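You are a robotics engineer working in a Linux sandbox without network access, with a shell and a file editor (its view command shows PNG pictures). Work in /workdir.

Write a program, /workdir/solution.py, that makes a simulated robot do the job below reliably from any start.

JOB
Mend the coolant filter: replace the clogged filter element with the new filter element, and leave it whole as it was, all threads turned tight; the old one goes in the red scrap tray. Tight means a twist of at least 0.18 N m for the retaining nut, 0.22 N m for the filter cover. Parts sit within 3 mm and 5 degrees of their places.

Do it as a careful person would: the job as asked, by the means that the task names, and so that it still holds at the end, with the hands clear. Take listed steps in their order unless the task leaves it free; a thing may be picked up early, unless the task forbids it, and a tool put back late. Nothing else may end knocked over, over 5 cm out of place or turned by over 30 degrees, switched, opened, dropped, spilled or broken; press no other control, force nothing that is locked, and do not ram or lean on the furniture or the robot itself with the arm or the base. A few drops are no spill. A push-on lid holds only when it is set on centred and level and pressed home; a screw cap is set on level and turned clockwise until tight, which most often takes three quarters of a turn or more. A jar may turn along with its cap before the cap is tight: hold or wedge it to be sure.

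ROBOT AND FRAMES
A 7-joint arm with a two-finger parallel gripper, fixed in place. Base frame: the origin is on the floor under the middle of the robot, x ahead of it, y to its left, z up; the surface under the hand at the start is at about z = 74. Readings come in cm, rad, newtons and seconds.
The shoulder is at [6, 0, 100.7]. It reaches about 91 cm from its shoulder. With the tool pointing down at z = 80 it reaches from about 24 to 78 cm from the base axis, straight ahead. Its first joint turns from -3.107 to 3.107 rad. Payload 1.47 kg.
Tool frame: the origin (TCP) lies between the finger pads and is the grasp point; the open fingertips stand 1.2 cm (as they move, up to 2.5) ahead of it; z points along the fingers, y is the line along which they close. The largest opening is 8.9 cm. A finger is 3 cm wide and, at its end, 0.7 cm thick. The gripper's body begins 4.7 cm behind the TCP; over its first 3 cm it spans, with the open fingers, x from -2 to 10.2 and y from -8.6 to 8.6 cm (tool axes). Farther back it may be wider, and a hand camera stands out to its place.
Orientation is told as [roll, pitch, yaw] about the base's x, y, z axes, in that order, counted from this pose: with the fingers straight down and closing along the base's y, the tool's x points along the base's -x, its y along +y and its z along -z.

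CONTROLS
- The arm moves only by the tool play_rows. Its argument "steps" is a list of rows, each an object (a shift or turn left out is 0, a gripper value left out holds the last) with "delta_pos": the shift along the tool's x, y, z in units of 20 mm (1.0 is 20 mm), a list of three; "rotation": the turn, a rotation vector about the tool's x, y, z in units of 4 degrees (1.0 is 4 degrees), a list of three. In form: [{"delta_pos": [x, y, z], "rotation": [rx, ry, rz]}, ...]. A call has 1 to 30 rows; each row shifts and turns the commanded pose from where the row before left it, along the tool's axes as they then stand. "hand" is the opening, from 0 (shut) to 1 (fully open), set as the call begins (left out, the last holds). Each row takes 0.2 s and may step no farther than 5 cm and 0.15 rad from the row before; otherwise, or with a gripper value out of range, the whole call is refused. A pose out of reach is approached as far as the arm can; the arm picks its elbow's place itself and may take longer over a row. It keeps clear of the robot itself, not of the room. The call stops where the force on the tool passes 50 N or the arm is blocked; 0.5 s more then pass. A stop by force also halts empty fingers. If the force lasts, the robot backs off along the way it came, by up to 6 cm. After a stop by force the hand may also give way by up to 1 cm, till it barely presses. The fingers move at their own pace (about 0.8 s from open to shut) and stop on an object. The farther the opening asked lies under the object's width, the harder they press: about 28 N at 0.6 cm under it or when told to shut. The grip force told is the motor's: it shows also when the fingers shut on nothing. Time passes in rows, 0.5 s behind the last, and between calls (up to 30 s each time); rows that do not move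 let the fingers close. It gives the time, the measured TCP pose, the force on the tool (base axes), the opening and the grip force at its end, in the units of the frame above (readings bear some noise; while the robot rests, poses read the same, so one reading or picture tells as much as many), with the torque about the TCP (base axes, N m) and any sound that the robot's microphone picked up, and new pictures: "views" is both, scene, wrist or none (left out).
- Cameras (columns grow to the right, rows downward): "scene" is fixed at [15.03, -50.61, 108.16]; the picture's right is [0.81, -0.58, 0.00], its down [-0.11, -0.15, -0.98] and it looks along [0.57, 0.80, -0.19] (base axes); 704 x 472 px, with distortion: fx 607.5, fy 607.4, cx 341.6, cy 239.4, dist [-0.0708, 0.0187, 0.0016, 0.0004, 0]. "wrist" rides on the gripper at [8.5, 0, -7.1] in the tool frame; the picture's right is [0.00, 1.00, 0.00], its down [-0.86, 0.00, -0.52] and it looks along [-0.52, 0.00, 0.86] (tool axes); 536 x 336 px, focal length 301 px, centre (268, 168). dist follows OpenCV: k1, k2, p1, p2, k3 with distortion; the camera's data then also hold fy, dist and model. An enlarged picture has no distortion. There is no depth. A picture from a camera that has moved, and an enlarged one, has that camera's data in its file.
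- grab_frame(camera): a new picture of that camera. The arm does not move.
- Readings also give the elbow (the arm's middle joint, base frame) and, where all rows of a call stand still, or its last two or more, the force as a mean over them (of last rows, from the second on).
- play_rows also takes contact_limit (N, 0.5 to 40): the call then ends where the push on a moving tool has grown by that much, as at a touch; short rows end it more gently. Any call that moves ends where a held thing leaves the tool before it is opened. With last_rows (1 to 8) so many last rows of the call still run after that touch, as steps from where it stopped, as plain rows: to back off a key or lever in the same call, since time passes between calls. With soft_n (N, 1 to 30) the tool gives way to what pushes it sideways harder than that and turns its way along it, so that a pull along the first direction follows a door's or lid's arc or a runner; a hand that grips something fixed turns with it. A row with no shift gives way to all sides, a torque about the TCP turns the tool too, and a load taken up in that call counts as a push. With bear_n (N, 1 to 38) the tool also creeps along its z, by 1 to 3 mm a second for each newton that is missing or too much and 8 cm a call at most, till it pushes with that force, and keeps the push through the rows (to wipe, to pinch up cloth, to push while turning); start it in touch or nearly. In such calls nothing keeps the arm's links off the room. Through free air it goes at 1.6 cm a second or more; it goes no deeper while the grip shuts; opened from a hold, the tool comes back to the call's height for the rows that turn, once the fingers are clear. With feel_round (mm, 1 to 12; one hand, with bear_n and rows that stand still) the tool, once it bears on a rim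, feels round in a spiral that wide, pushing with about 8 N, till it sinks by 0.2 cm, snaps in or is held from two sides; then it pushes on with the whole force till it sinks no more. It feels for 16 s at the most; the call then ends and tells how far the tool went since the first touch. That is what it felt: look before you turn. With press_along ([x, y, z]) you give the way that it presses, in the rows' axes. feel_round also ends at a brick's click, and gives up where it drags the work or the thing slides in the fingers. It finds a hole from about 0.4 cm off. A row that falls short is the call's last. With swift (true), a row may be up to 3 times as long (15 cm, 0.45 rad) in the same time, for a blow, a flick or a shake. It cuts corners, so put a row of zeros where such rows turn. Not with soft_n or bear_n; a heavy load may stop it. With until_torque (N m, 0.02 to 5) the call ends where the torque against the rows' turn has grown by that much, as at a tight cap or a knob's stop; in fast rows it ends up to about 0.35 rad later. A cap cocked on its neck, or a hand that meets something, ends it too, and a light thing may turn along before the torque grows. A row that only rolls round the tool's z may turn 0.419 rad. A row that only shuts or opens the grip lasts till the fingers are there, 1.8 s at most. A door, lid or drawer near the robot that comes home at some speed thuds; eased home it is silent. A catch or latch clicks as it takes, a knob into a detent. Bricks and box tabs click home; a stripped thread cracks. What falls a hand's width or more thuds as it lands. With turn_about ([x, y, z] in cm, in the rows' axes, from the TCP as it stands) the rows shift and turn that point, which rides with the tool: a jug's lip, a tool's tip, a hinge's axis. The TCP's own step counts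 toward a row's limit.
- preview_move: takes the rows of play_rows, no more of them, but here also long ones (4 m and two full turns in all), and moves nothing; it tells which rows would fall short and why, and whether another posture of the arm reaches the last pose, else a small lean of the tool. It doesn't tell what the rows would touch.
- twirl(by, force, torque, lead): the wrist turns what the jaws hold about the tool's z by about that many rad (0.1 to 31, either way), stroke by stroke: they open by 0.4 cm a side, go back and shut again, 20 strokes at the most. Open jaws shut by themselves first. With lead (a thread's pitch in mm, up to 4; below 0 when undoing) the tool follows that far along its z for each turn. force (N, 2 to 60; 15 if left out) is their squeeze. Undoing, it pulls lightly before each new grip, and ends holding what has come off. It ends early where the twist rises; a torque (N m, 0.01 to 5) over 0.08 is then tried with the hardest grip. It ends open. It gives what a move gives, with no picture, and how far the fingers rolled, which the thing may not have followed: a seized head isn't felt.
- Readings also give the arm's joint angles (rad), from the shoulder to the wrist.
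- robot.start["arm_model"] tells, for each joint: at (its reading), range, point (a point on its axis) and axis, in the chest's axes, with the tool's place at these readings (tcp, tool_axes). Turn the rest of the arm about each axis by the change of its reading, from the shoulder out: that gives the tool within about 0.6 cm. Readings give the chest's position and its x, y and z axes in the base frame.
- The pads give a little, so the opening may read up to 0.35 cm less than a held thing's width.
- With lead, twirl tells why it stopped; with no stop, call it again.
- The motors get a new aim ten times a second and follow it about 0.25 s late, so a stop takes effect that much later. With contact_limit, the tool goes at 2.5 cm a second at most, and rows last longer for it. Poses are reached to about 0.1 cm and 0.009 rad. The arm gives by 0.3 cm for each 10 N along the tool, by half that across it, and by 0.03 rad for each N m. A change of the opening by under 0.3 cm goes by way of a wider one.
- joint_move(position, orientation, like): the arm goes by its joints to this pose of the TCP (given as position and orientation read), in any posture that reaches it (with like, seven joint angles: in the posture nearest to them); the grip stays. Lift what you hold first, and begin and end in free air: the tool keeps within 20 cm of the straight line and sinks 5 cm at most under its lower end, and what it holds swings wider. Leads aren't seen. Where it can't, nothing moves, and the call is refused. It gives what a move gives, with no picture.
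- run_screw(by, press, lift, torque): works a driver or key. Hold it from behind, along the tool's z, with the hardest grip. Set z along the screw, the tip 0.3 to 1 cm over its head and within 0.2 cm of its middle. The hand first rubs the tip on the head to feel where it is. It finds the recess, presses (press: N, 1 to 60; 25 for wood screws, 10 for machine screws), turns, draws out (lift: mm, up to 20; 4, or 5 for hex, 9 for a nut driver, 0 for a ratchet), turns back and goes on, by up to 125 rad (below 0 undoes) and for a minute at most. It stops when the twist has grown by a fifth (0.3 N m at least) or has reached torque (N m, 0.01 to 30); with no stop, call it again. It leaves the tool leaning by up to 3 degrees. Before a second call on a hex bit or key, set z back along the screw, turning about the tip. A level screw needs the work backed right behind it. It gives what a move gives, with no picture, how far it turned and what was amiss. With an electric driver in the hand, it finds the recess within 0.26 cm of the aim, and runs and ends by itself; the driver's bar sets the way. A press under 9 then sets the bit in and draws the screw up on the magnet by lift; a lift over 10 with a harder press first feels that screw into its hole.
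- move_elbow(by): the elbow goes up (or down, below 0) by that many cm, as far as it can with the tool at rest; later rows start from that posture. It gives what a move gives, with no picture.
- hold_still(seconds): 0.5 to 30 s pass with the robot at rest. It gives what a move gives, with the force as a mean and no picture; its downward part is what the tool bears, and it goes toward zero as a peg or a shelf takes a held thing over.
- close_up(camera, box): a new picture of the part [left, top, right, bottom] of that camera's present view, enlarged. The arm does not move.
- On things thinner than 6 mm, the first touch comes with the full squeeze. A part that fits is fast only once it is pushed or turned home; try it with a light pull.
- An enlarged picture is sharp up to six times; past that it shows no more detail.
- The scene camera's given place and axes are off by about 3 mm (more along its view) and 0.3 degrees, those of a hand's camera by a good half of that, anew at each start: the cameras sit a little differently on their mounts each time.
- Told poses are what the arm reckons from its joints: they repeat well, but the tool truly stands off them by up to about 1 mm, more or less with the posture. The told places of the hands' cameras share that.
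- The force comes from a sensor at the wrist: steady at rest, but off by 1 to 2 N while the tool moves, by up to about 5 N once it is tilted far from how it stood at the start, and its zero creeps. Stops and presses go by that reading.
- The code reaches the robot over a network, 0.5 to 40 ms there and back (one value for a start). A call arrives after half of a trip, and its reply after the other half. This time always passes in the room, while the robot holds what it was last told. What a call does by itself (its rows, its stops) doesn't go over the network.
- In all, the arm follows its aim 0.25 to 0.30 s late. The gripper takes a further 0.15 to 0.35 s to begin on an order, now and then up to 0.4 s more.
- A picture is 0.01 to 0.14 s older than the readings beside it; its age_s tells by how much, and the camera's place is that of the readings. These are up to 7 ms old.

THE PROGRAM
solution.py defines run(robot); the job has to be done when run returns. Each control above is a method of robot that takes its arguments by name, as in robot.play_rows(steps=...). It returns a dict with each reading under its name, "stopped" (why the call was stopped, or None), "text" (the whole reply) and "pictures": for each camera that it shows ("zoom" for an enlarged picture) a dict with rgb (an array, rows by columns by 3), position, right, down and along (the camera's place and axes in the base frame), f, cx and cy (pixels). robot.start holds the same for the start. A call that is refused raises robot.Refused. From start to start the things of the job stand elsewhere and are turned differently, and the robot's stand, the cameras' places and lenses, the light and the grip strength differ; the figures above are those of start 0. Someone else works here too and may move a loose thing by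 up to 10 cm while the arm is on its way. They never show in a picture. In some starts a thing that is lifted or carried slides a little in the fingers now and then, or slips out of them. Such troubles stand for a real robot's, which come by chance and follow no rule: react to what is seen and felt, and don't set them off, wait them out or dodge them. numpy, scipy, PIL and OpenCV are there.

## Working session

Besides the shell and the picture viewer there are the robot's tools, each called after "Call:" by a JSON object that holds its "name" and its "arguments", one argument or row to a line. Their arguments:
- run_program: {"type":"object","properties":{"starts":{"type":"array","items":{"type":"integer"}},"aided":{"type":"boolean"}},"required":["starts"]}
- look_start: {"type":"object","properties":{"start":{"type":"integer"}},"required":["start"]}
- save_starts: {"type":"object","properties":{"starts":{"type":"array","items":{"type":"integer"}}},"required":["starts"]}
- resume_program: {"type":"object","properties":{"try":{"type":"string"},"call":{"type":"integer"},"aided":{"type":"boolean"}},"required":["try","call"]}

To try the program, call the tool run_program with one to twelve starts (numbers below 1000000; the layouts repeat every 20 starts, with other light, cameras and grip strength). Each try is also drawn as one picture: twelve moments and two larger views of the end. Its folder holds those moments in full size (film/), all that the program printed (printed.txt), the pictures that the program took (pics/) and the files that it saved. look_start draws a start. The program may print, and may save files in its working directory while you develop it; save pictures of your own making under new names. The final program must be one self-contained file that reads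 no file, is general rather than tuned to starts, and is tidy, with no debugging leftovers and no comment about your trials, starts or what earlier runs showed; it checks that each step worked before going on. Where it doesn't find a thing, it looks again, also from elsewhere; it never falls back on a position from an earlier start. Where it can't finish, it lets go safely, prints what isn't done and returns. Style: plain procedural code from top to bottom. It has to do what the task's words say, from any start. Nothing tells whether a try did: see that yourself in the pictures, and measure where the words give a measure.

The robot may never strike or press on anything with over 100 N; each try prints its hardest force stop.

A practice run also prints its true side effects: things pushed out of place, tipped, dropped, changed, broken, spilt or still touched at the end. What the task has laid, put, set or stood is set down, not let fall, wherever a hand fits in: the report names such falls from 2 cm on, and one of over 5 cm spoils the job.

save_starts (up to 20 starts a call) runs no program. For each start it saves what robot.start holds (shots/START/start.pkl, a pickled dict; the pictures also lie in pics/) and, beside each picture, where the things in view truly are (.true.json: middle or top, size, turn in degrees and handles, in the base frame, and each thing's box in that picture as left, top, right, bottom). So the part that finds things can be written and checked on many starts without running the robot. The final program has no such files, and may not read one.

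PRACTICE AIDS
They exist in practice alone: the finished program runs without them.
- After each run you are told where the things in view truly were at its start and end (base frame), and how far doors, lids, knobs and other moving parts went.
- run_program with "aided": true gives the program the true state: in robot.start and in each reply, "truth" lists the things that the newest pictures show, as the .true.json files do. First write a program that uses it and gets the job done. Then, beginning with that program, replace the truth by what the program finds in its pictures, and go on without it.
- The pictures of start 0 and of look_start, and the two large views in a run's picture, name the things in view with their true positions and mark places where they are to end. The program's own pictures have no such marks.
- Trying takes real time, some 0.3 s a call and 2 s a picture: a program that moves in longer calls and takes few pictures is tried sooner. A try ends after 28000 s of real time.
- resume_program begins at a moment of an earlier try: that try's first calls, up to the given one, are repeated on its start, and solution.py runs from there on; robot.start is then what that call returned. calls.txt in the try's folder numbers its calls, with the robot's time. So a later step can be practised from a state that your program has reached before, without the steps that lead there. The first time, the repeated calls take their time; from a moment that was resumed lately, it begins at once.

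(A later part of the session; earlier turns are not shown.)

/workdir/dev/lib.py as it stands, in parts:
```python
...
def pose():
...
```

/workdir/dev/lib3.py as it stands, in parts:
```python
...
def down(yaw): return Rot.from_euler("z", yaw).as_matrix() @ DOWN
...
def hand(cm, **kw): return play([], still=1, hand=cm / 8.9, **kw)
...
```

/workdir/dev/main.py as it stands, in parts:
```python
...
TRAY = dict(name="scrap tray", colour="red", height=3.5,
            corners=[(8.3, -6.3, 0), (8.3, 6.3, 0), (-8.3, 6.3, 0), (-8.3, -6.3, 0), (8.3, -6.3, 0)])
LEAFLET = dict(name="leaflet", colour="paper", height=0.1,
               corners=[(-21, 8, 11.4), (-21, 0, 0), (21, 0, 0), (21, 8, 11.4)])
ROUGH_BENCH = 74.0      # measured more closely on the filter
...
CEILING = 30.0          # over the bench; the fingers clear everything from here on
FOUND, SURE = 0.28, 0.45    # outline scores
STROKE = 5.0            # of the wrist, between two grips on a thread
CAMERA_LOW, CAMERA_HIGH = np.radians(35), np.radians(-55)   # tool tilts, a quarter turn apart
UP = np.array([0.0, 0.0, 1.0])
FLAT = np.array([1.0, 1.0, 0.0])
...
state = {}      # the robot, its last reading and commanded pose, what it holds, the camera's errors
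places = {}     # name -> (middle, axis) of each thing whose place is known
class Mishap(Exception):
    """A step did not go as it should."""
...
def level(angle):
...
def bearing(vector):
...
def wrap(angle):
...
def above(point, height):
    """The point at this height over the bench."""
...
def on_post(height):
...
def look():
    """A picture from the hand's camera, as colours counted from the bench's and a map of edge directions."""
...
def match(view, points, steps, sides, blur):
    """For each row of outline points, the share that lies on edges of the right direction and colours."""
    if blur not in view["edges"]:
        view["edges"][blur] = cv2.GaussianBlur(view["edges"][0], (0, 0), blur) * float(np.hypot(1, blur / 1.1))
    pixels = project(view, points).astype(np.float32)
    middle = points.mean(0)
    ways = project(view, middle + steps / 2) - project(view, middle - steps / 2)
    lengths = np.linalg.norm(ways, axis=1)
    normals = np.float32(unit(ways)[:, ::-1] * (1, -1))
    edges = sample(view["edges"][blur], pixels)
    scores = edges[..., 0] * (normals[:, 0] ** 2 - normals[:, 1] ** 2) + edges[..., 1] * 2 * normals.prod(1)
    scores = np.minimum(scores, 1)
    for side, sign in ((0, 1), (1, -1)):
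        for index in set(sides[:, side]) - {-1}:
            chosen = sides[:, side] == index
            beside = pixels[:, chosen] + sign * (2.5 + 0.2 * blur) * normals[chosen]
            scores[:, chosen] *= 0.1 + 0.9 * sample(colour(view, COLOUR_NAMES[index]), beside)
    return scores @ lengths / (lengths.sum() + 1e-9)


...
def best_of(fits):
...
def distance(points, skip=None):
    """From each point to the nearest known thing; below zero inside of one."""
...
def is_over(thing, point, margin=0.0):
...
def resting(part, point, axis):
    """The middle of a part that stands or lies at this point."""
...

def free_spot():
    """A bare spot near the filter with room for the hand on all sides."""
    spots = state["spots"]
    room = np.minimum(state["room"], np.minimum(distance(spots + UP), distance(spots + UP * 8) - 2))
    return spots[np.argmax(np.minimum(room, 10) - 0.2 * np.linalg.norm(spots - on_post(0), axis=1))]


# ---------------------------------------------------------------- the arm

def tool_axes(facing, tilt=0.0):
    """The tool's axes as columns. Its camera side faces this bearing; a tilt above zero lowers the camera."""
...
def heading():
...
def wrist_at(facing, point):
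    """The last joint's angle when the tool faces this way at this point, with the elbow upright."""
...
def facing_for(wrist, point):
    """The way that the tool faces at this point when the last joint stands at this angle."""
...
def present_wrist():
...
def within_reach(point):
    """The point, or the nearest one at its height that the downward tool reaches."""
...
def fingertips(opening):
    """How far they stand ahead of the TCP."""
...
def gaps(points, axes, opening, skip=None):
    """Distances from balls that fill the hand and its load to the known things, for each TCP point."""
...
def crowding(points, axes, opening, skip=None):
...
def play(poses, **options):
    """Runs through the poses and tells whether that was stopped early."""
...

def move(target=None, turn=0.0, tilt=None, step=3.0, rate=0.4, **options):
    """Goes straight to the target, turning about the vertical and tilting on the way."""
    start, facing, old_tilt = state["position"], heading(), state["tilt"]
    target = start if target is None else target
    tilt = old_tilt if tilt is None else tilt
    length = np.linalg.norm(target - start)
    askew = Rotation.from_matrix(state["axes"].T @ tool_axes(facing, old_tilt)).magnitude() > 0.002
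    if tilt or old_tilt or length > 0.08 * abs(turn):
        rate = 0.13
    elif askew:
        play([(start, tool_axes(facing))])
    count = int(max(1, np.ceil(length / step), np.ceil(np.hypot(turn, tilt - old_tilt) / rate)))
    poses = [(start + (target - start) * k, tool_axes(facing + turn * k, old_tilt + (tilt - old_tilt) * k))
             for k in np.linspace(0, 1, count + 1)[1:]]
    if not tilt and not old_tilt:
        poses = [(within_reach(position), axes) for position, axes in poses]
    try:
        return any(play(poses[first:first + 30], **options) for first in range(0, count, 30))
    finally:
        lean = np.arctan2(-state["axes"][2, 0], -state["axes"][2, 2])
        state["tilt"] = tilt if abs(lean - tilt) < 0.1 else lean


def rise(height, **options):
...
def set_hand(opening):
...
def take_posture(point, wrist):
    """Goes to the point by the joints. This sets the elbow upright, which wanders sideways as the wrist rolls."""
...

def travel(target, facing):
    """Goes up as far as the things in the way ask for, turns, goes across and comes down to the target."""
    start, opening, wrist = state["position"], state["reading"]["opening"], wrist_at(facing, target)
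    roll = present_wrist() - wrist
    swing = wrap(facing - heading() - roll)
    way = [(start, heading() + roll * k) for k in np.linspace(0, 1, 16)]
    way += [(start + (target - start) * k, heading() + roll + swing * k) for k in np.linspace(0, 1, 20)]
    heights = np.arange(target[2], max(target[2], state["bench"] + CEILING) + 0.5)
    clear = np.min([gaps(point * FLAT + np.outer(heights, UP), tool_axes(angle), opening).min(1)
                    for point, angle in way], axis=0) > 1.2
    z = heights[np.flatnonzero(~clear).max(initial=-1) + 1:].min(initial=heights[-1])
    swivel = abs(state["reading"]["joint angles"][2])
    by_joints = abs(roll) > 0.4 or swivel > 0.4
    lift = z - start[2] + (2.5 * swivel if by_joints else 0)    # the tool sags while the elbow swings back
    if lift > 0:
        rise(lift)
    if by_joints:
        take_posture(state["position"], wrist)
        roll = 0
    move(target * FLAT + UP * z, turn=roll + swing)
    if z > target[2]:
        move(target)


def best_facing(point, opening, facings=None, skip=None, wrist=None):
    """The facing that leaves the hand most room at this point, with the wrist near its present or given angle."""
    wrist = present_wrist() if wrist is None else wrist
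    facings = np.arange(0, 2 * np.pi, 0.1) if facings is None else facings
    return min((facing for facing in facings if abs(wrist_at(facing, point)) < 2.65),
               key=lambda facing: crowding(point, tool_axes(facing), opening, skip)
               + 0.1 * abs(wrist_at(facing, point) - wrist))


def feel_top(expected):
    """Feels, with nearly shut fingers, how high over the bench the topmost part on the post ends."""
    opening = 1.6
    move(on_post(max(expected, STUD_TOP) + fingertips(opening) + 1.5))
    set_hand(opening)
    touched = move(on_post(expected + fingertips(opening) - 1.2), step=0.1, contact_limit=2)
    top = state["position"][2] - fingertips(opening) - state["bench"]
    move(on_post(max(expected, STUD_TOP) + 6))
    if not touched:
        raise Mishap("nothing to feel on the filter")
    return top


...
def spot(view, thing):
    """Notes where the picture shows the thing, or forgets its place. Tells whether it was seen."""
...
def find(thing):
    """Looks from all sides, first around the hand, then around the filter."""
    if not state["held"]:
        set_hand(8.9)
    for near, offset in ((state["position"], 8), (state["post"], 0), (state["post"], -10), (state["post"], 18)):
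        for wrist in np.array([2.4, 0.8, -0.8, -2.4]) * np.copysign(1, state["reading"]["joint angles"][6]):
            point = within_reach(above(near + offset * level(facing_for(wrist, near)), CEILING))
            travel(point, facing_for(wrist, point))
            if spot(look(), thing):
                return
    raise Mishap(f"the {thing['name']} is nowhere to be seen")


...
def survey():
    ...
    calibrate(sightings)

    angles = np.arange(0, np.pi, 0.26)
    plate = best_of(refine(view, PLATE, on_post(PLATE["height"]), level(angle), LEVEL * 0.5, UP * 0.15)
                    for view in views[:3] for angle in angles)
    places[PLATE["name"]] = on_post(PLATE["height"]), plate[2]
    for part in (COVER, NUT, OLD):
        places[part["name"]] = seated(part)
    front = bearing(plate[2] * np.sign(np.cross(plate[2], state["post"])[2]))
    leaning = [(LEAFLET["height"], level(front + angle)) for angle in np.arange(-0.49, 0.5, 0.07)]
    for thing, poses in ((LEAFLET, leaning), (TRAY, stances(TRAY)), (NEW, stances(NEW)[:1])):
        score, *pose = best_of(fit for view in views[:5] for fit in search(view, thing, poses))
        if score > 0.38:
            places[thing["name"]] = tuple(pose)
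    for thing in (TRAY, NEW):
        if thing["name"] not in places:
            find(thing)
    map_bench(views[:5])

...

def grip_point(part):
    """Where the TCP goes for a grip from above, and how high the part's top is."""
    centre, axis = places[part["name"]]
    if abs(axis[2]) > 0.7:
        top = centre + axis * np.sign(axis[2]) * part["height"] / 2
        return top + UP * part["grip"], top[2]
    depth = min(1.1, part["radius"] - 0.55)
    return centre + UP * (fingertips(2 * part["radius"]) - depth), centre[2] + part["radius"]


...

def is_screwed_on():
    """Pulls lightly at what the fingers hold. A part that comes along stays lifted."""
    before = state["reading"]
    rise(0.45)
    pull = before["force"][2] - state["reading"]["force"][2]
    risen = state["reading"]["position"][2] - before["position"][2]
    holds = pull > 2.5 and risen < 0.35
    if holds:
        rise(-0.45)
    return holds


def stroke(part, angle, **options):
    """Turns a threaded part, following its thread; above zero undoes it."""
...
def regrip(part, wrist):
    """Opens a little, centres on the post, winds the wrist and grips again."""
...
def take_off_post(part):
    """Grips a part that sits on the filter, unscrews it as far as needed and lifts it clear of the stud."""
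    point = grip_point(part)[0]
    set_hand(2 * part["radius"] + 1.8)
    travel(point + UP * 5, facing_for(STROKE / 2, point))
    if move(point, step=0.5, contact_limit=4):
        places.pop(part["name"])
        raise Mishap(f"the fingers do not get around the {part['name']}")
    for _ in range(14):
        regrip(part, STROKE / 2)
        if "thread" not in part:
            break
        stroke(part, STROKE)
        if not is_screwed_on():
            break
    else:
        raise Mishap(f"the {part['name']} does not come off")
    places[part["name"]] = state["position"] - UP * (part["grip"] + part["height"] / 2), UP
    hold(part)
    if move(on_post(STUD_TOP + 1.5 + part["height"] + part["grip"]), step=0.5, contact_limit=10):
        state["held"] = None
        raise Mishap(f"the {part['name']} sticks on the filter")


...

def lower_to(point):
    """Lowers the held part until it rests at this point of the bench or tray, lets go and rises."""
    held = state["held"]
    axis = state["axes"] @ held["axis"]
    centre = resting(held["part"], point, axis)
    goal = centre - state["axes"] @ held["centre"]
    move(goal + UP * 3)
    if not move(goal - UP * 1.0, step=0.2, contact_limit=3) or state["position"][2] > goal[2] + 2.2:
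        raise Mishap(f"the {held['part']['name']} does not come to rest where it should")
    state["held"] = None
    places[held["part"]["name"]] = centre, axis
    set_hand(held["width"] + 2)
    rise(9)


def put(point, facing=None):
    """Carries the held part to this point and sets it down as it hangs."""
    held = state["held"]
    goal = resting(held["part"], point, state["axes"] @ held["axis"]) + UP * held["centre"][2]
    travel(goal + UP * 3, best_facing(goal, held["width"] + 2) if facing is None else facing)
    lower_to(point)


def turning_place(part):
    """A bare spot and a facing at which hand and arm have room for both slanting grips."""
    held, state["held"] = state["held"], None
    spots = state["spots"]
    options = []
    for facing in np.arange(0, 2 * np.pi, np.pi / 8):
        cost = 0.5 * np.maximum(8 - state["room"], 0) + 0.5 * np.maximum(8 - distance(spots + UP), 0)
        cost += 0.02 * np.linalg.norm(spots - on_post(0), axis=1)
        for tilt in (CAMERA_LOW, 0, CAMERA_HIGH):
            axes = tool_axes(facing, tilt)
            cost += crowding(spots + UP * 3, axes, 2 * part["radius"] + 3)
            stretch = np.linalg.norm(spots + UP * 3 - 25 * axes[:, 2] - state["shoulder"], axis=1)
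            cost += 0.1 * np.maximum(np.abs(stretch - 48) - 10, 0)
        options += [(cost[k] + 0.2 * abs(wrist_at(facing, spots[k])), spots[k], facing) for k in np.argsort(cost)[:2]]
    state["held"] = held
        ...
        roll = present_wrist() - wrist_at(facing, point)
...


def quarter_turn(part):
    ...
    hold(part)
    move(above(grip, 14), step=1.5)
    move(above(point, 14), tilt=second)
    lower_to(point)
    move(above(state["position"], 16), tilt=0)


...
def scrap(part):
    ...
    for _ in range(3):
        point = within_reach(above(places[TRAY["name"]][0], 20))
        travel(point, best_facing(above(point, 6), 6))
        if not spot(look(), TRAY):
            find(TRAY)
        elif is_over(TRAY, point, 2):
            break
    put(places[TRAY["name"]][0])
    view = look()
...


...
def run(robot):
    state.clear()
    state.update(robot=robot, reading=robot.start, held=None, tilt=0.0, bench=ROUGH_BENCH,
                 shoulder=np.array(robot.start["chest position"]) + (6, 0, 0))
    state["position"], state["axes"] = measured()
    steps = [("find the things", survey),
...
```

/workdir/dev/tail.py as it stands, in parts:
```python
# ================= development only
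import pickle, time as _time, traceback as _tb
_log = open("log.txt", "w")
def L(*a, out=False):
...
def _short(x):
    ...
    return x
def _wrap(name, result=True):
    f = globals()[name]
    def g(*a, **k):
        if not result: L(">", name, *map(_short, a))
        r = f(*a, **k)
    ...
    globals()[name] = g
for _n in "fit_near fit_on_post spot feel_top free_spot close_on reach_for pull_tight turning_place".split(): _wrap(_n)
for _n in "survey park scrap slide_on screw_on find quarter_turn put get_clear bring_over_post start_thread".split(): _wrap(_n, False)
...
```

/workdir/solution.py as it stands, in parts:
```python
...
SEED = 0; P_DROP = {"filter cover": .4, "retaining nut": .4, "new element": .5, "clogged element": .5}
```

View /workdir/dev/m.png

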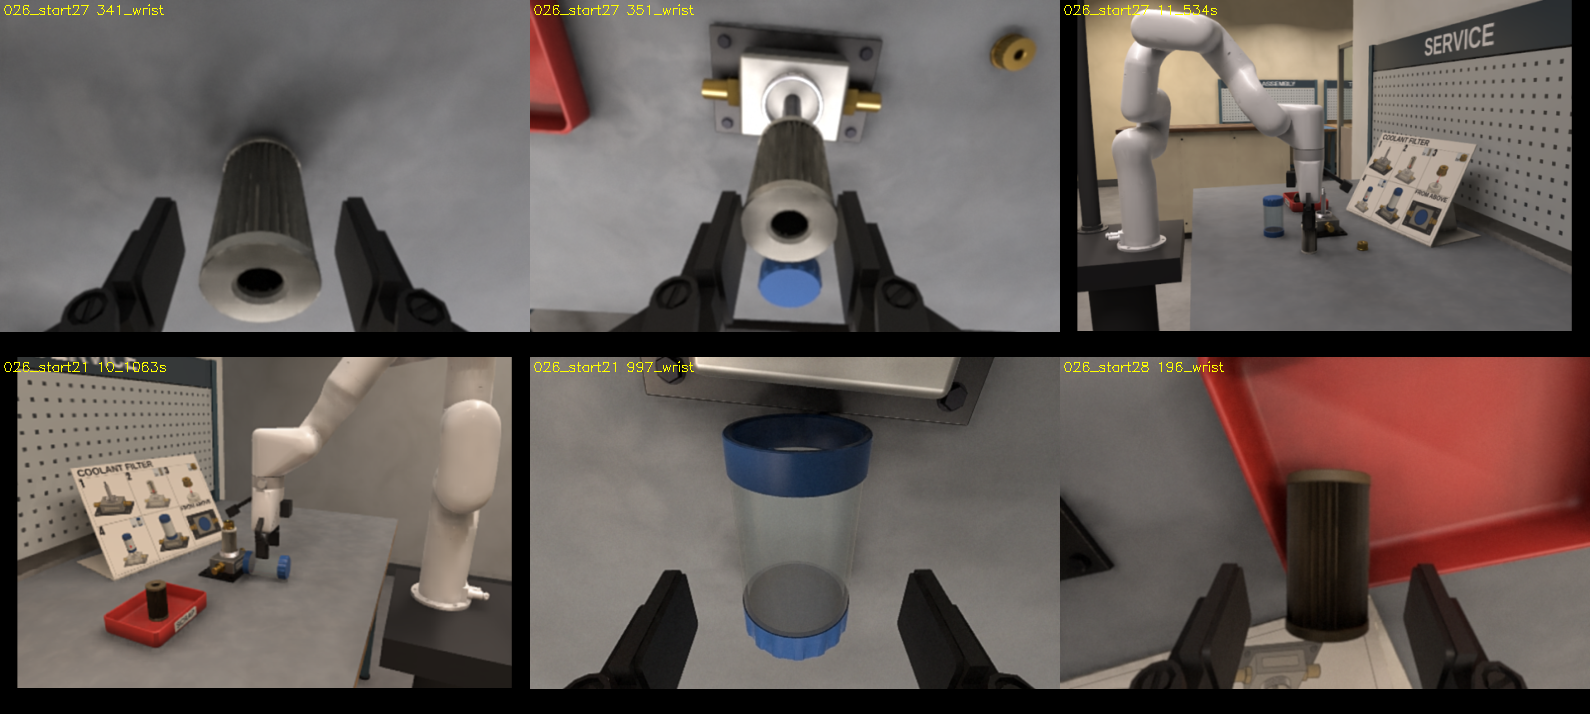

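```bash
cd /workdir && cp dev/main.py dev/main_026.py && python3 - <<'E'
s=open('dev/main.py').read()
def rep(a,b,n=1):
    global s
    assert s.count(a)==n,(s.count(a),a)
    s=s.replace(a,b)
def block(first,nxt,new):
    global s
    a=s.index(first); b=s.index(nxt,a+5)
    s=s[:a]+new+"\n\n"+s[b:]
rep('''    if blur not in view["edges"]:
''','''    if not len(steps):
        return np.zeros(len(points))
    if blur not in view["edges"]:
''')
block('def free_spot():','# ---------------------------------------------------------------- the arm','''def free_spot():
    """A bare spot near the filter with room for the hand on all sides, and not toward the bench's front edge."""
    spots = state["spots"]
    room = np.minimum(state["room"], np.minimum(distance(spots + UP), distance(spots + UP * 8) - 2))
    away = spots - on_post(0)
    forward = np.maximum(-away @ state["rearward"] - 5, 0)
    return spots[np.argmax(np.minimum(room, 9) - 0.2 * np.linalg.norm(away, axis=1) - 0.3 * forward)]
''')
rep('''    front = bearing(plate[2] * np.sign(np.cross(plate[2], state["post"])[2]))
    leaning = [(LEAFLET["height"], level(front + angle))''','''    front = bearing(plate[2] * np.sign(np.cross(plate[2], state["post"])[2]))
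    state["rearward"] = level(front + np.pi / 2)
    leaning = [(LEAFLET["height"], level(front + angle))''')
block('def travel(target, facing):','def best_facing','''def clear_height(point, facing, lowest):
    """The least z, from the lowest on, above which the hand and its load meet nothing at this point."""
    heights = np.arange(lowest, max(lowest, state["bench"] + CEILING) + 0.25, 0.5)
    clear = gaps(point * FLAT + np.outer(heights, UP), tool_axes(facing), state["reading"]["opening"]).min(1) > 1.2
    return heights[np.flatnonzero(~clear).max(initial=-1) + 1:].min(initial=heights[-1])


def turn_hand(wrist, lowest):
    """Rises as far as is needed to turn freely, and brings the last joint to this angle."""
    start, swivel = state["position"], abs(state["reading"]["joint angles"][2])
    facings = heading() + np.linspace(0, present_wrist() - wrist, 16)
    sag = 2.5 * swivel
    lift = max(clear_height(start, facing, lowest) for facing in facings) + sag - start[2]
    if lift > 0:
        rise(lift)
    take_posture(state["position"], wrist)


def travel(target, facing):
    """Goes to the target over the things in the way. A load is carried low, so that a slip does little harm."""
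    held, wrist = state["held"], wrist_at(facing, target)
    lowest = min(target[2], state["position"][2]) if held else target[2]
    if abs(present_wrist() - wrist) > 0.4 or abs(state["reading"]["joint angles"][2]) > (1.0 if held else 0.4):
        turn_hand(wrist, lowest)
    start, first = state["position"], heading()
    turn = wrap(facing - first)
    length = np.linalg.norm((target - start) * FLAT)
    shares = np.linspace(0, 1, int(length + 8 * abs(turn)) + 2)
    way = (start + np.outer(shares, target - start)) * FLAT
    heights = np.array([clear_height(point, first + turn * k, lowest) for point, k in zip(way, shares)])
    if not held:
        heights[:] = heights.max()
    heights[0], heights[-1] = max(heights[0], start[2]), max(heights[-1], target[2])
    heights = (heights - 2 * length * np.abs(shares[:, None] - shares)).max(1)     # no steeper than 2 in 1
    corners = np.vstack([start, way + np.outer(heights, UP), target])
    corners = np.column_stack([corners, first + turn * np.r_[0, shares, 1]])
    legs = np.diff(corners, axis=0)
    rows = np.r_[0, np.cumsum(np.maximum(np.linalg.norm(legs[:, :3], axis=1) / 2.4, np.abs(legs[:, 3]) / 0.13))]
    marks = np.linspace(0, rows[-1], int(rows[-1]) + 2)[1:]
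    poses = np.array([np.interp(marks, rows, column) for column in corners.T]).T
    follow([(within_reach(pose[:3]), tool_axes(pose[3])) for pose in poses])
''')
rep('''        return any(play(poses[first:first + 30], **options) for first in range(0, count, 30))
''','''        return follow(poses, **options)
''')
rep('''def move(target=None''','''def follow(poses, **options):
    return any(play(poses[first:first + 30], **options) for first in range(0, len(poses), 30))


def move(target=None''')
block('def best_facing','def feel_top','''def best_facing(point, opening):
    """The facing that leaves the hand most room at this point and turns the wrist little."""
    wrists = np.r_[np.clip(present_wrist(), -2.65, 2.65), np.arange(-2.6, 2.65, 0.1)]
    costs = [crowding(point, tool_axes(facing_for(wrist, point)), opening) for wrist in wrists]
    return facing_for(wrists[np.argmin(costs + 0.3 * np.abs(wrists - wrists[0]))], point)
''')
rep('''    for near, offset in ((state["position"], 8), (state["post"], 0), (state["post"], -10), (state["post"], 18)):
''','''    post, aside = state["post"], 30 * np.cross(state["rearward"], UP)
    for near, offset in ((state["position"], 8), (post, 0), (post, 18), (post + aside, 0), (post - aside, 0)):
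''')
block('def grip_point(part):','def is_screwed_on','''def grip_point(part, shift=0.0):
    """Where the TCP goes for a grip from above, and how high the part's top is. A lying part is taken at a shift."""
    centre, axis = places[part["name"]]
    if abs(axis[2]) > 0.7:
        top = centre + axis * np.sign(axis[2]) * part["height"] / 2
        return top + UP * part["grip"], top[2]
    depth = min(1.1, part["radius"] - 0.55)
    top = centre[2] + part["radius"] + abs(axis[2]) * part["height"] / 2
    return centre + shift * axis + UP * (fingertips(2 * part["radius"]) - depth), top


def choose_grip(part, attempt):
    """The (facing, shift, width) with most room for the hand. Later attempts are varied."""
    centre, axis = places[part["name"]]
    across, grips = 2 * part["radius"], []
    if abs(axis[2]) > 0.98:
        grips = [(facing_for(wrist, centre), 0, across) for wrist in np.arange(-2.5, 2.6, 0.1)]
    for facing in (bearing(axis), bearing(-axis)) if not grips else ():
        grips += [(facing, shift * (part["height"] - 1.8), across) for shift in (0, -0.25, 0.25)]
        if part["height"] < 8 and abs(axis[2]) < 0.2:
            grips.append((facing + np.pi / 2, 0, part["height"]))
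    wanted = -STROKE / 2 if "thread" in part else present_wrist()
    costs = [crowding(grip_point(part, shift)[0], tool_axes(facing), min(8.9, width + 2.4), part)
             + 0.05 * abs(wrist_at(facing, centre) - wanted) + 0.1 * abs(shift) + 0.5 * (width != across)
             + 3 * max(abs(wrist_at(facing, centre)) - WRIST_LIMIT, 0) for facing, shift, width in grips]
    return grips[np.argmin(costs + state["random"].uniform(0, 0.5 * max(attempt - 1, 0), len(grips)))]


def reach_for(part, attempt):
    """Brings the open fingers around a loose part, looking again on the way down.

    Returns the width to be gripped, or None if the part is no longer where and how it was.
    """
    centre, axis = places[part["name"]]
    facing, shift, width = choose_grip(part, attempt)
    point, top = grip_point(part, shift)
    opening = min(8.9, width + 2.4)
    set_hand(opening)
    travel(point + UP * 9, facing_for(np.clip(wrist_at(facing, point), -WRIST_LIMIT, WRIST_LIMIT), point))
    for height in (top + fingertips(opening) + 0.8 - point[2], 0, None):
        if not spot(look(), part):
            return None
        seen, seen_axis = places[part["name"]]
        if np.linalg.norm(seen - centre) > 1.5 or abs(seen_axis @ axis) < 0.9:
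            return None
        if height is None:
            return width
        point = grip_point(part, shift * np.sign(seen_axis @ axis))[0]
        turn = 0 if abs(axis[2]) > 0.7 else wrap(4 * (bearing(seen_axis) - heading())) / 4
        wrist = present_wrist()
        move(point * FLAT + state["position"] * UP, turn=np.clip(turn, wrist - WRIST_LIMIT, wrist + WRIST_LIMIT))
        if move(point + UP * height, step=0.5, contact_limit=2.5) and state["position"][2] > point[2] + 0.6:
            return None
''')
rep('''STROKE = 5.0 ''','''WRIST_LIMIT = 2.95      # of the last joint, either way
STROKE = 5.0 ''')
rep('''    travel(point + UP * 5, facing_for(STROKE / 2, point))
''','''    travel(point + UP * 5, facing_for(-STROKE / 2, point))
''')
rep('''    for _ in range(14):
        regrip(part, STROKE / 2)
        if "thread" not in part:
            break
        stroke(part, STROKE)
''','''    for _ in range(14):
        regrip(part, STROKE / 2 if "thread" in part else -STROKE / 2)
        if "thread" not in part:
            break
        stroke(part, STROKE)
''')
block('def lower_to(point):','def put(','''def lower_to(point):
    """Lowers the held part until it rests at this point of the bench or tray, lets go and rises."""
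    held = state["held"]
    axis = state["axes"] @ held["axis"]
    centre = resting(held["part"], point, axis)
    goal = centre - state["axes"] @ held["centre"]
    move(goal + UP * 3)
    if not move(goal - UP * 2.5, step=0.2, contact_limit=3):
        raise Mishap(f"the {held['part']['name']} does not come to rest")
    state["held"] = None
    places[held["part"]["name"]] = centre, axis
    set_hand(held["width"] + 2)
    rise(9)


def hover(point, height, facing=None):
    """Carries the held part to this height over its resting place at the point."""
    held = state["held"]
    goal = resting(held["part"], point, state["axes"] @ held["axis"]) + UP * held["centre"][2]
    travel(goal + UP * height, best_facing(goal, held["width"] + 2) if facing is None else facing)
''')
block('def put(','def turning_place','''def put(point, facing=None):
    """Carries the held part to this point and sets it down as it hangs."""
    hover(point, 3, facing)
    lower_to(point)
''')
rep('''    move(above(grip, 14), step=1.5)
    move(above(point, 14), tilt=second)
''','''    swept = np.linalg.norm(part["aslant"]) + np.hypot(part["height"] / 2, part["radius"])
    move(above(grip, swept + 2), step=1.5)
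    move(above(point, swept + 2), tilt=second)
''')
rep('''        point = within_reach(above(places[TRAY["name"]][0], 20))
        travel(point, best_facing(above(point, 6), 6))
        if not spot(look(), TRAY):
            find(TRAY)
        elif is_over(TRAY, point, 2):
            break
''','''        hover(places[TRAY["name"]][0], 6)
        if not spot(look(), TRAY):
            find(TRAY)
        elif is_over(TRAY, state["position"], 2):
            break
''')
rep('''held=None, tilt=0.0, bench=ROUGH_BENCH,
''','''held=None, tilt=0.0, bench=ROUGH_BENCH,
                 random=np.random.default_rng(0),
''')
open('dev/main.py','w').write(s)
t=open('dev/tail.py').read()
t=t.replace('"fit_near fit_on_post spot feel_top','"choose_grip fit_near fit_on_post spot feel_top')
t=t.replace('''def _wrap(name, result=True):
    f = globals()[name]
''','''def _wrap(name, result=True):
    f = globals()[name]
    @functools.wraps(f)
''').replace("import pickle,","import functools, pickle,")
t+='''_search = search
def search(view, thing, stances):
    r = _search(view, thing, stances)
    L("  search", f"v{view['n']}", thing["name"], _short(best_of(r)))
    return r
'''
open('dev/tail.py','w').write(t)
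E
grep -n "best_facing" dev/main.py; cat dev/main.py dev/tail.py > solution.py;  python3 -c "import solution" ; rm -f log.txt
```

```text
558:def best_facing(point, opening):
888:    travel(goal + UP * height, best_facing(goal, held["width"] + 2) if facing is None else facing)
```

Call:
{"name": "run_program", "arguments": {
  "starts": [26,28,22,7]
}}

```text
start 26: the program ran to its end; ended at 543 s after 288 calls; force stops 0; side effects: none; picture: runs/027_start26/film.png
truly, at the start (base frame, cm): filter element middle [50.3, -17.0, 77.6], turned -80.0 degrees; retaining nut middle [62.0, 0.0, 86.1], turned -90.0 degrees; filter cover middle [62.0, 0.0, 83.5], turned -90.0 degrees; clogged filter element middle [62.0, 0.0, 81.6], turned -90.0 degrees; red scrap tray top [63.0, 28.0, 74.4], turned -90.0 degrees; scrap tray middle [63.0, 28.0, 75.7], turned -90.0 degrees
truly, at the end (base frame, cm): filter element middle [62.0, 0.1, 81.6], turned -58.0 degrees; retaining nut middle [62.0, 0.0, 86.1], turned 25.0 degrees; filter cover middle [62.0, 0.0, 83.5], turned -15.0 degrees; clogged filter element middle [63.2, 27.9, 78.0], turned -64.0 degrees; red scrap tray top [63.0, 28.0, 74.4], turned -90.0 degrees; leaflet middle [81.5, -8.9, 87.3], turned -77.0 degrees; scrap tray middle [63.0, 28.0, 75.7], turned -90.0 degrees

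start 28: the program ran to its end; ended at 553 s after 289 calls; force stops 0; side effects: none; picture: runs/027_start28/film.png
truly, at the start (base frame, cm): filter element middle [23.5, -48.2, 77.6], turned 158.0 degrees; retaining nut middle [47.4, -40.3, 86.1], turned -135.0 degrees; filter cover middle [47.4, -40.3, 83.5], turned -135.0 degrees; clogged filter element middle [47.4, -40.3, 81.6], turned -135.0 degrees; red scrap tray top [67.9, -21.2, 74.4], turned -135.0 degrees
truly, at the end (base frame, cm): filter element middle [47.4, -40.4, 81.6], turned -177.0 degrees; retaining nut middle [47.4, -40.3, 86.1], turned -27.0 degrees; filter cover middle [47.4, -40.3, 83.5], turned -60.0 degrees; clogged filter element middle [68.0, -21.5, 78.0], turned -109.0 degrees; red scrap tray top [67.9, -21.2, 74.4], turned -135.0 degrees; leaflet middle [66.9, -54.2, 87.3], turned -126.0 degrees; scrap tray middle [67.9, -21.2, 75.7], turned -135.0 degrees

start 22: the program ran to its end; ended at 545 s after 287 calls; force stops 0; side effects: none; picture: runs/027_start22/film.png
truly, at the start (base frame, cm): filter element middle [66.2, 11.7, 77.6], turned 175.0 degrees; retaining nut middle [57.0, 10.0, 86.1], turned -90.0 degrees; filter cover middle [57.0, 10.0, 83.5], turned -90.0 degrees; clogged filter element middle [57.0, 10.0, 81.6], turned -90.0 degrees; red scrap tray top [58.0, 38.0, 74.4], turned -90.0 degrees; scrap tray middle [58.0, 38.0, 75.7], turned -90.0 degrees
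truly, at the end (base frame, cm): filter element middle [57.0, 10.0, 81.6], turned 175.0 degrees; retaining nut middle [57.0, 10.0, 86.1], turned 22.0 degrees; filter cover middle [57.0, 10.0, 83.5], turned -16.0 degrees; clogged filter element middle [58.2, 37.9, 78.0], turned -66.0 degrees; red scrap tray top [58.0, 38.0, 74.4], turned -90.0 degrees; leaflet middle [80.6, 6.2, 87.3], turned -91.0 degrees; scrap tray middle [58.0, 38.0, 75.7], turned -90.0 degrees
[296] reach failed retaining nut dz 3.86 was ([44.07  9.06 74.91],[0. 0. 1.]) now ([42.18 15.37 74.91],[0. 0. 1.])

start 7: the program ran to its end; ended at 534 s after 291 calls; force stops 0; side effects: none; picture: runs/027_start7/film.png
truly, at the start (base frame, cm): filter element middle [49.8, -27.7, 77.6], turned 45.0 degrees; retaining nut middle [57.0, 0.0, 86.1], turned -90.0 degrees; filter cover middle [57.0, 0.0, 83.5], turned -90.0 degrees; clogged filter element middle [57.0, 0.0, 81.6], turned -90.0 degrees
truly, at the end (base frame, cm): filter element middle [57.0, 0.1, 81.6], turned 77.0 degrees; retaining nut middle [57.0, 0.0, 86.1], turned 19.0 degrees; filter cover middle [57.0, 0.0, 83.5], turned -17.0 degrees; clogged filter element middle [58.3, 27.9, 78.0], turned -62.0 degrees; red scrap tray top [58.0, 28.0, 74.4], turned -90.0 degrees; leaflet middle [84.2, -0.9, 87.3], turned -78.0 degrees; scrap tray middle [58.0, 28.0, 75.7], turned -90.0 degrees
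```

```bash
cd /workdir && f() { sed -E 's/ Tz -?[0-9.]+//; s/\{.hand.: [0-9.]+\}/H/; s/: the force on the tool//; s/F -?[0-9.]+ -?[0-9.]+ -?[0-9.]+//' | cut -c1-140; }; grep -A5 "> put\|> bring_over\|contact_limit': 10} " runs/027_start22/log.txt | grep -v "^--" | f | head -70; cat > dev/drop.py <<'E'

# ================= development only: drops on purpose
_rng = None; _drops = {}; _step = [None]
_persist = persist
def persist(step, *parts):
    _step[0] = step.__name__
    return _persist(step, *parts)
_play2 = play
def play(poses, **o):
    global _rng
    if _rng is None: _rng = np.random.default_rng(int(state["robot"].start["pictures"]["wrist"]["rgb"].sum()) + SEED)
    held = state["held"]
    if held and len(poses) >= 6 and not o:
        key = (_step[0], held["part"]["name"])
        if key not in _drops and _rng.random() < P_DROP.get(held["part"]["name"], 0):
            _drops[key] = 1
            foot = np.array([p[2] - held["centre"][2] - held["part"]["height"] / 2 - state["bench"] for p, _ in poses])
            k = _rng.choice(len(poses), p=np.abs(foot) ** BIAS / (np.abs(foot) ** BIAS).sum())
            k = max(0, k - 2)
            if k: _play2(poses[:k])
            L("DROP", key[1], "foot", foot[min(k + 2, len(foot) - 1)], poses[min(k + 2, len(foot) - 1)][0] - on_post(0), out=True)
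            state["held"] = None
            _play2(poses[k:k + 4], hand=min(1, (held["width"] + 0.8) / 8.9))
            if len(poses) > k + 4: _play2(poses[k + 4:k + 6])
            _play2([(state["position"] + UP * 3, state["axes"])])
            raise Mishap(f"the {held['part']['name']} slipped out of the fingers")
    return _play2(poses, **o)
E
mk() { cat dev/main.py dev/tail.py dev/drop.py > solution.py; echo "SEED = $1; BIAS = $2; P_DROP = $3" >> solution.py; }; mk 0 1 '{"filter cover": .6, "retaining nut": .6, "new element": .7, "clogged element": .7}'; python3 -c "import solution" ; rm -f log.txt
```

```text
[110]      play 19 {'contact_limit': 10} -> 57.01 9.99 98.09  op 5.84 j [ 0.06  0.16  0.14  1.81 -0.02  1.18 -2.52]  
[110]   free_spot = [56.03 -8.97 74.01]
[110] > put [56.03 -8.97 74.01]
[113]      play 12  -> 56.02 -8.96 86.81  op 5.84 j [-0.15  0.24 -0.03  2.04  0.    0.86 -2.54]  
[114]      play 1  -> 56.02 -8.97 86.84  op 5.84 j [-0.15  0.24 -0.03  2.04  0.    0.86 -2.54]  
[118]      play 28 {'contact_limit': 3} -> 56.01 -8.95 83.99  op 5.84 j [-0.15  0.29 -0.02  2.06  0.    0.79 -2.54] stopped in row 17 
[119]      play 0 H -> 56.01 -8.95 83.99  op 7.84 j [-0.15  0.29 -0.02  2.06  0.    0.79 -2.54]  
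[120]      play 3  -> 55.93 -8.92 92.95  op 7.84 j [-0.16  0.16 -0.02  1.96  0.    1.02 -2.54]  
[211]      play 4 {'contact_limit': 10} -> 57.01 9.99 91.24  op 2.68 j [-0.    0.22  0.21  1.93 -0.05  0.99 -2.51]  
[211]   free_spot = [44.03  9.03 74.01]
[211] > put [44.03  9.03 74.01]
[213]      play 9  -> 43.89 9.0 80.04  op 2.68 j [-0.    0.05  0.23  2.53 -0.02  0.56 -2.53]  
[214]      play 1  -> 43.94 9.0 80.05  op 2.68 j [-0.    0.05  0.23  2.53 -0.02  0.56 -2.53]  
[218]      play 28 {'contact_limit': 3} -> 43.94 9.07 77.1  op 2.68 j [ 0.    0.14  0.22  2.54 -0.06  0.47 -2.5 ] stopped in row 17 
[219]      play 0 H -> 43.95 9.07 77.1  op 4.72 j [ 0.    0.14  0.22  2.54 -0.06  0.47 -2.5 ]  
[220]      play 3  -> 43.88 9.03 86.11  op 4.72 j [-0.   -0.11  0.24  2.49  0.04  0.76 -2.57]  
[235]      play 21 {'contact_limit': 10} -> 56.95 10.0 94.57  op 3.96 j [-0.02  0.19  0.23  1.88 -0.05  1.08 -2.52]  
[239]      play 14  -> 58.33 38.02 86.87  op 3.96 j [ 0.38  0.73  0.37  1.32 -0.27  1.14 -2.41]  
[239]   search v10 scrap tray (0.71,[58.27 37.87 77.51],[-0.  1.  0.])
[239]   spot v10 scrap tray = True
[239] > put [58.27 37.87 77.51]
[240]      play 2  -> 58.18 37.85 83.83  op 3.96 j [ 0.37  0.76  0.36  1.37 -0.29  1.06 -2.4 ]  
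[241]      play 1  -> 58.16 37.83 83.81  op 3.96 j [ 0.37  0.76  0.36  1.37 -0.29  1.06 -2.4 ]  
[245]      play 28 {'contact_limit': 3} -> 58.23 37.86 80.8  op 3.96 j [ 0.38  0.8   0.35  1.38 -0.3   1.01 -2.39] stopped in row 18 
[246]      play 0 H -> 58.23 37.86 80.8  op 5.96 j [ 0.38  0.8   0.35  1.38 -0.3   1.01 -2.39]  
[248]      play 3  -> 58.13 37.84 89.75  op 5.96 j [ 0.36  0.7   0.39  1.3  -0.26  1.2  -2.42]  
[248] > bring_over_post new element
[248]   choose_grip new element 0 = (2.39,0,4.0)
[249]      play 0 H -> 58.19 37.85 89.84  op 6.36 j [ 0.36  0.7   0.39  1.29 -0.26  1.2  -2.42]  
[252]      play 12  -> 66.24 11.54 89.27  op 6.36 j [ 0.02  0.56  0.21  1.5  -0.12  1.09 -2.13]  
[252]   fit_near v12 new element [66.26 11.52 77.61] [0. 0. 1.] = (0.6,[66.3  11.65 77.61],[0. 0. 1.])
[252]   spot v12 new element = True
[288] > bring_over_post retaining nut
[288]   choose_grip retaining nut 0 = (2.73,0,2.7)
[289]      play 0 H -> 56.95 10.08 92.73  op 5.08 j [-0.05  0.2   0.26  1.92 -0.06  1.02 -2.15]  
[291]      play 8  -> 44.02 9.05 85.97  op 5.08 j [-0.05 -0.1   0.28  2.49  0.03  0.75 -2.52]  
[291]   fit_near v16 retaining nut [44.07  9.06 74.91] [0. 0. 1.] = (0.76,[43.93  9.02 74.91],[0. 0. 1.])
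[291]   spot v16 retaining nut = True
[431] > bring_over_post filter cover
[431]   choose_grip filter cover 0 = (2.32,0,5.8)
[432]      play 0 H -> 57.03 9.99 93.01  op 8.2 j [ 0.27  0.2  -0.08  1.9   0.02  1.04  0.61]  
[433]      play 1  -> 57.02 10.01 93.11  op 8.2 j [ 0.27  0.2  -0.08  1.9   0.02  1.04  0.61]  
[437]      play J [57.03 10.03 93.11] -> 57.02 10.02 93.08  op 8.2 j [ 0.    0.2   0.2   1.9  -0.05  1.05 -2.46]  
[440]      play 8  -> 55.98 -8.95 92.94  op 8.2 j [-0.2   0.16  0.03  1.96 -0.    1.02 -2.49]  
```

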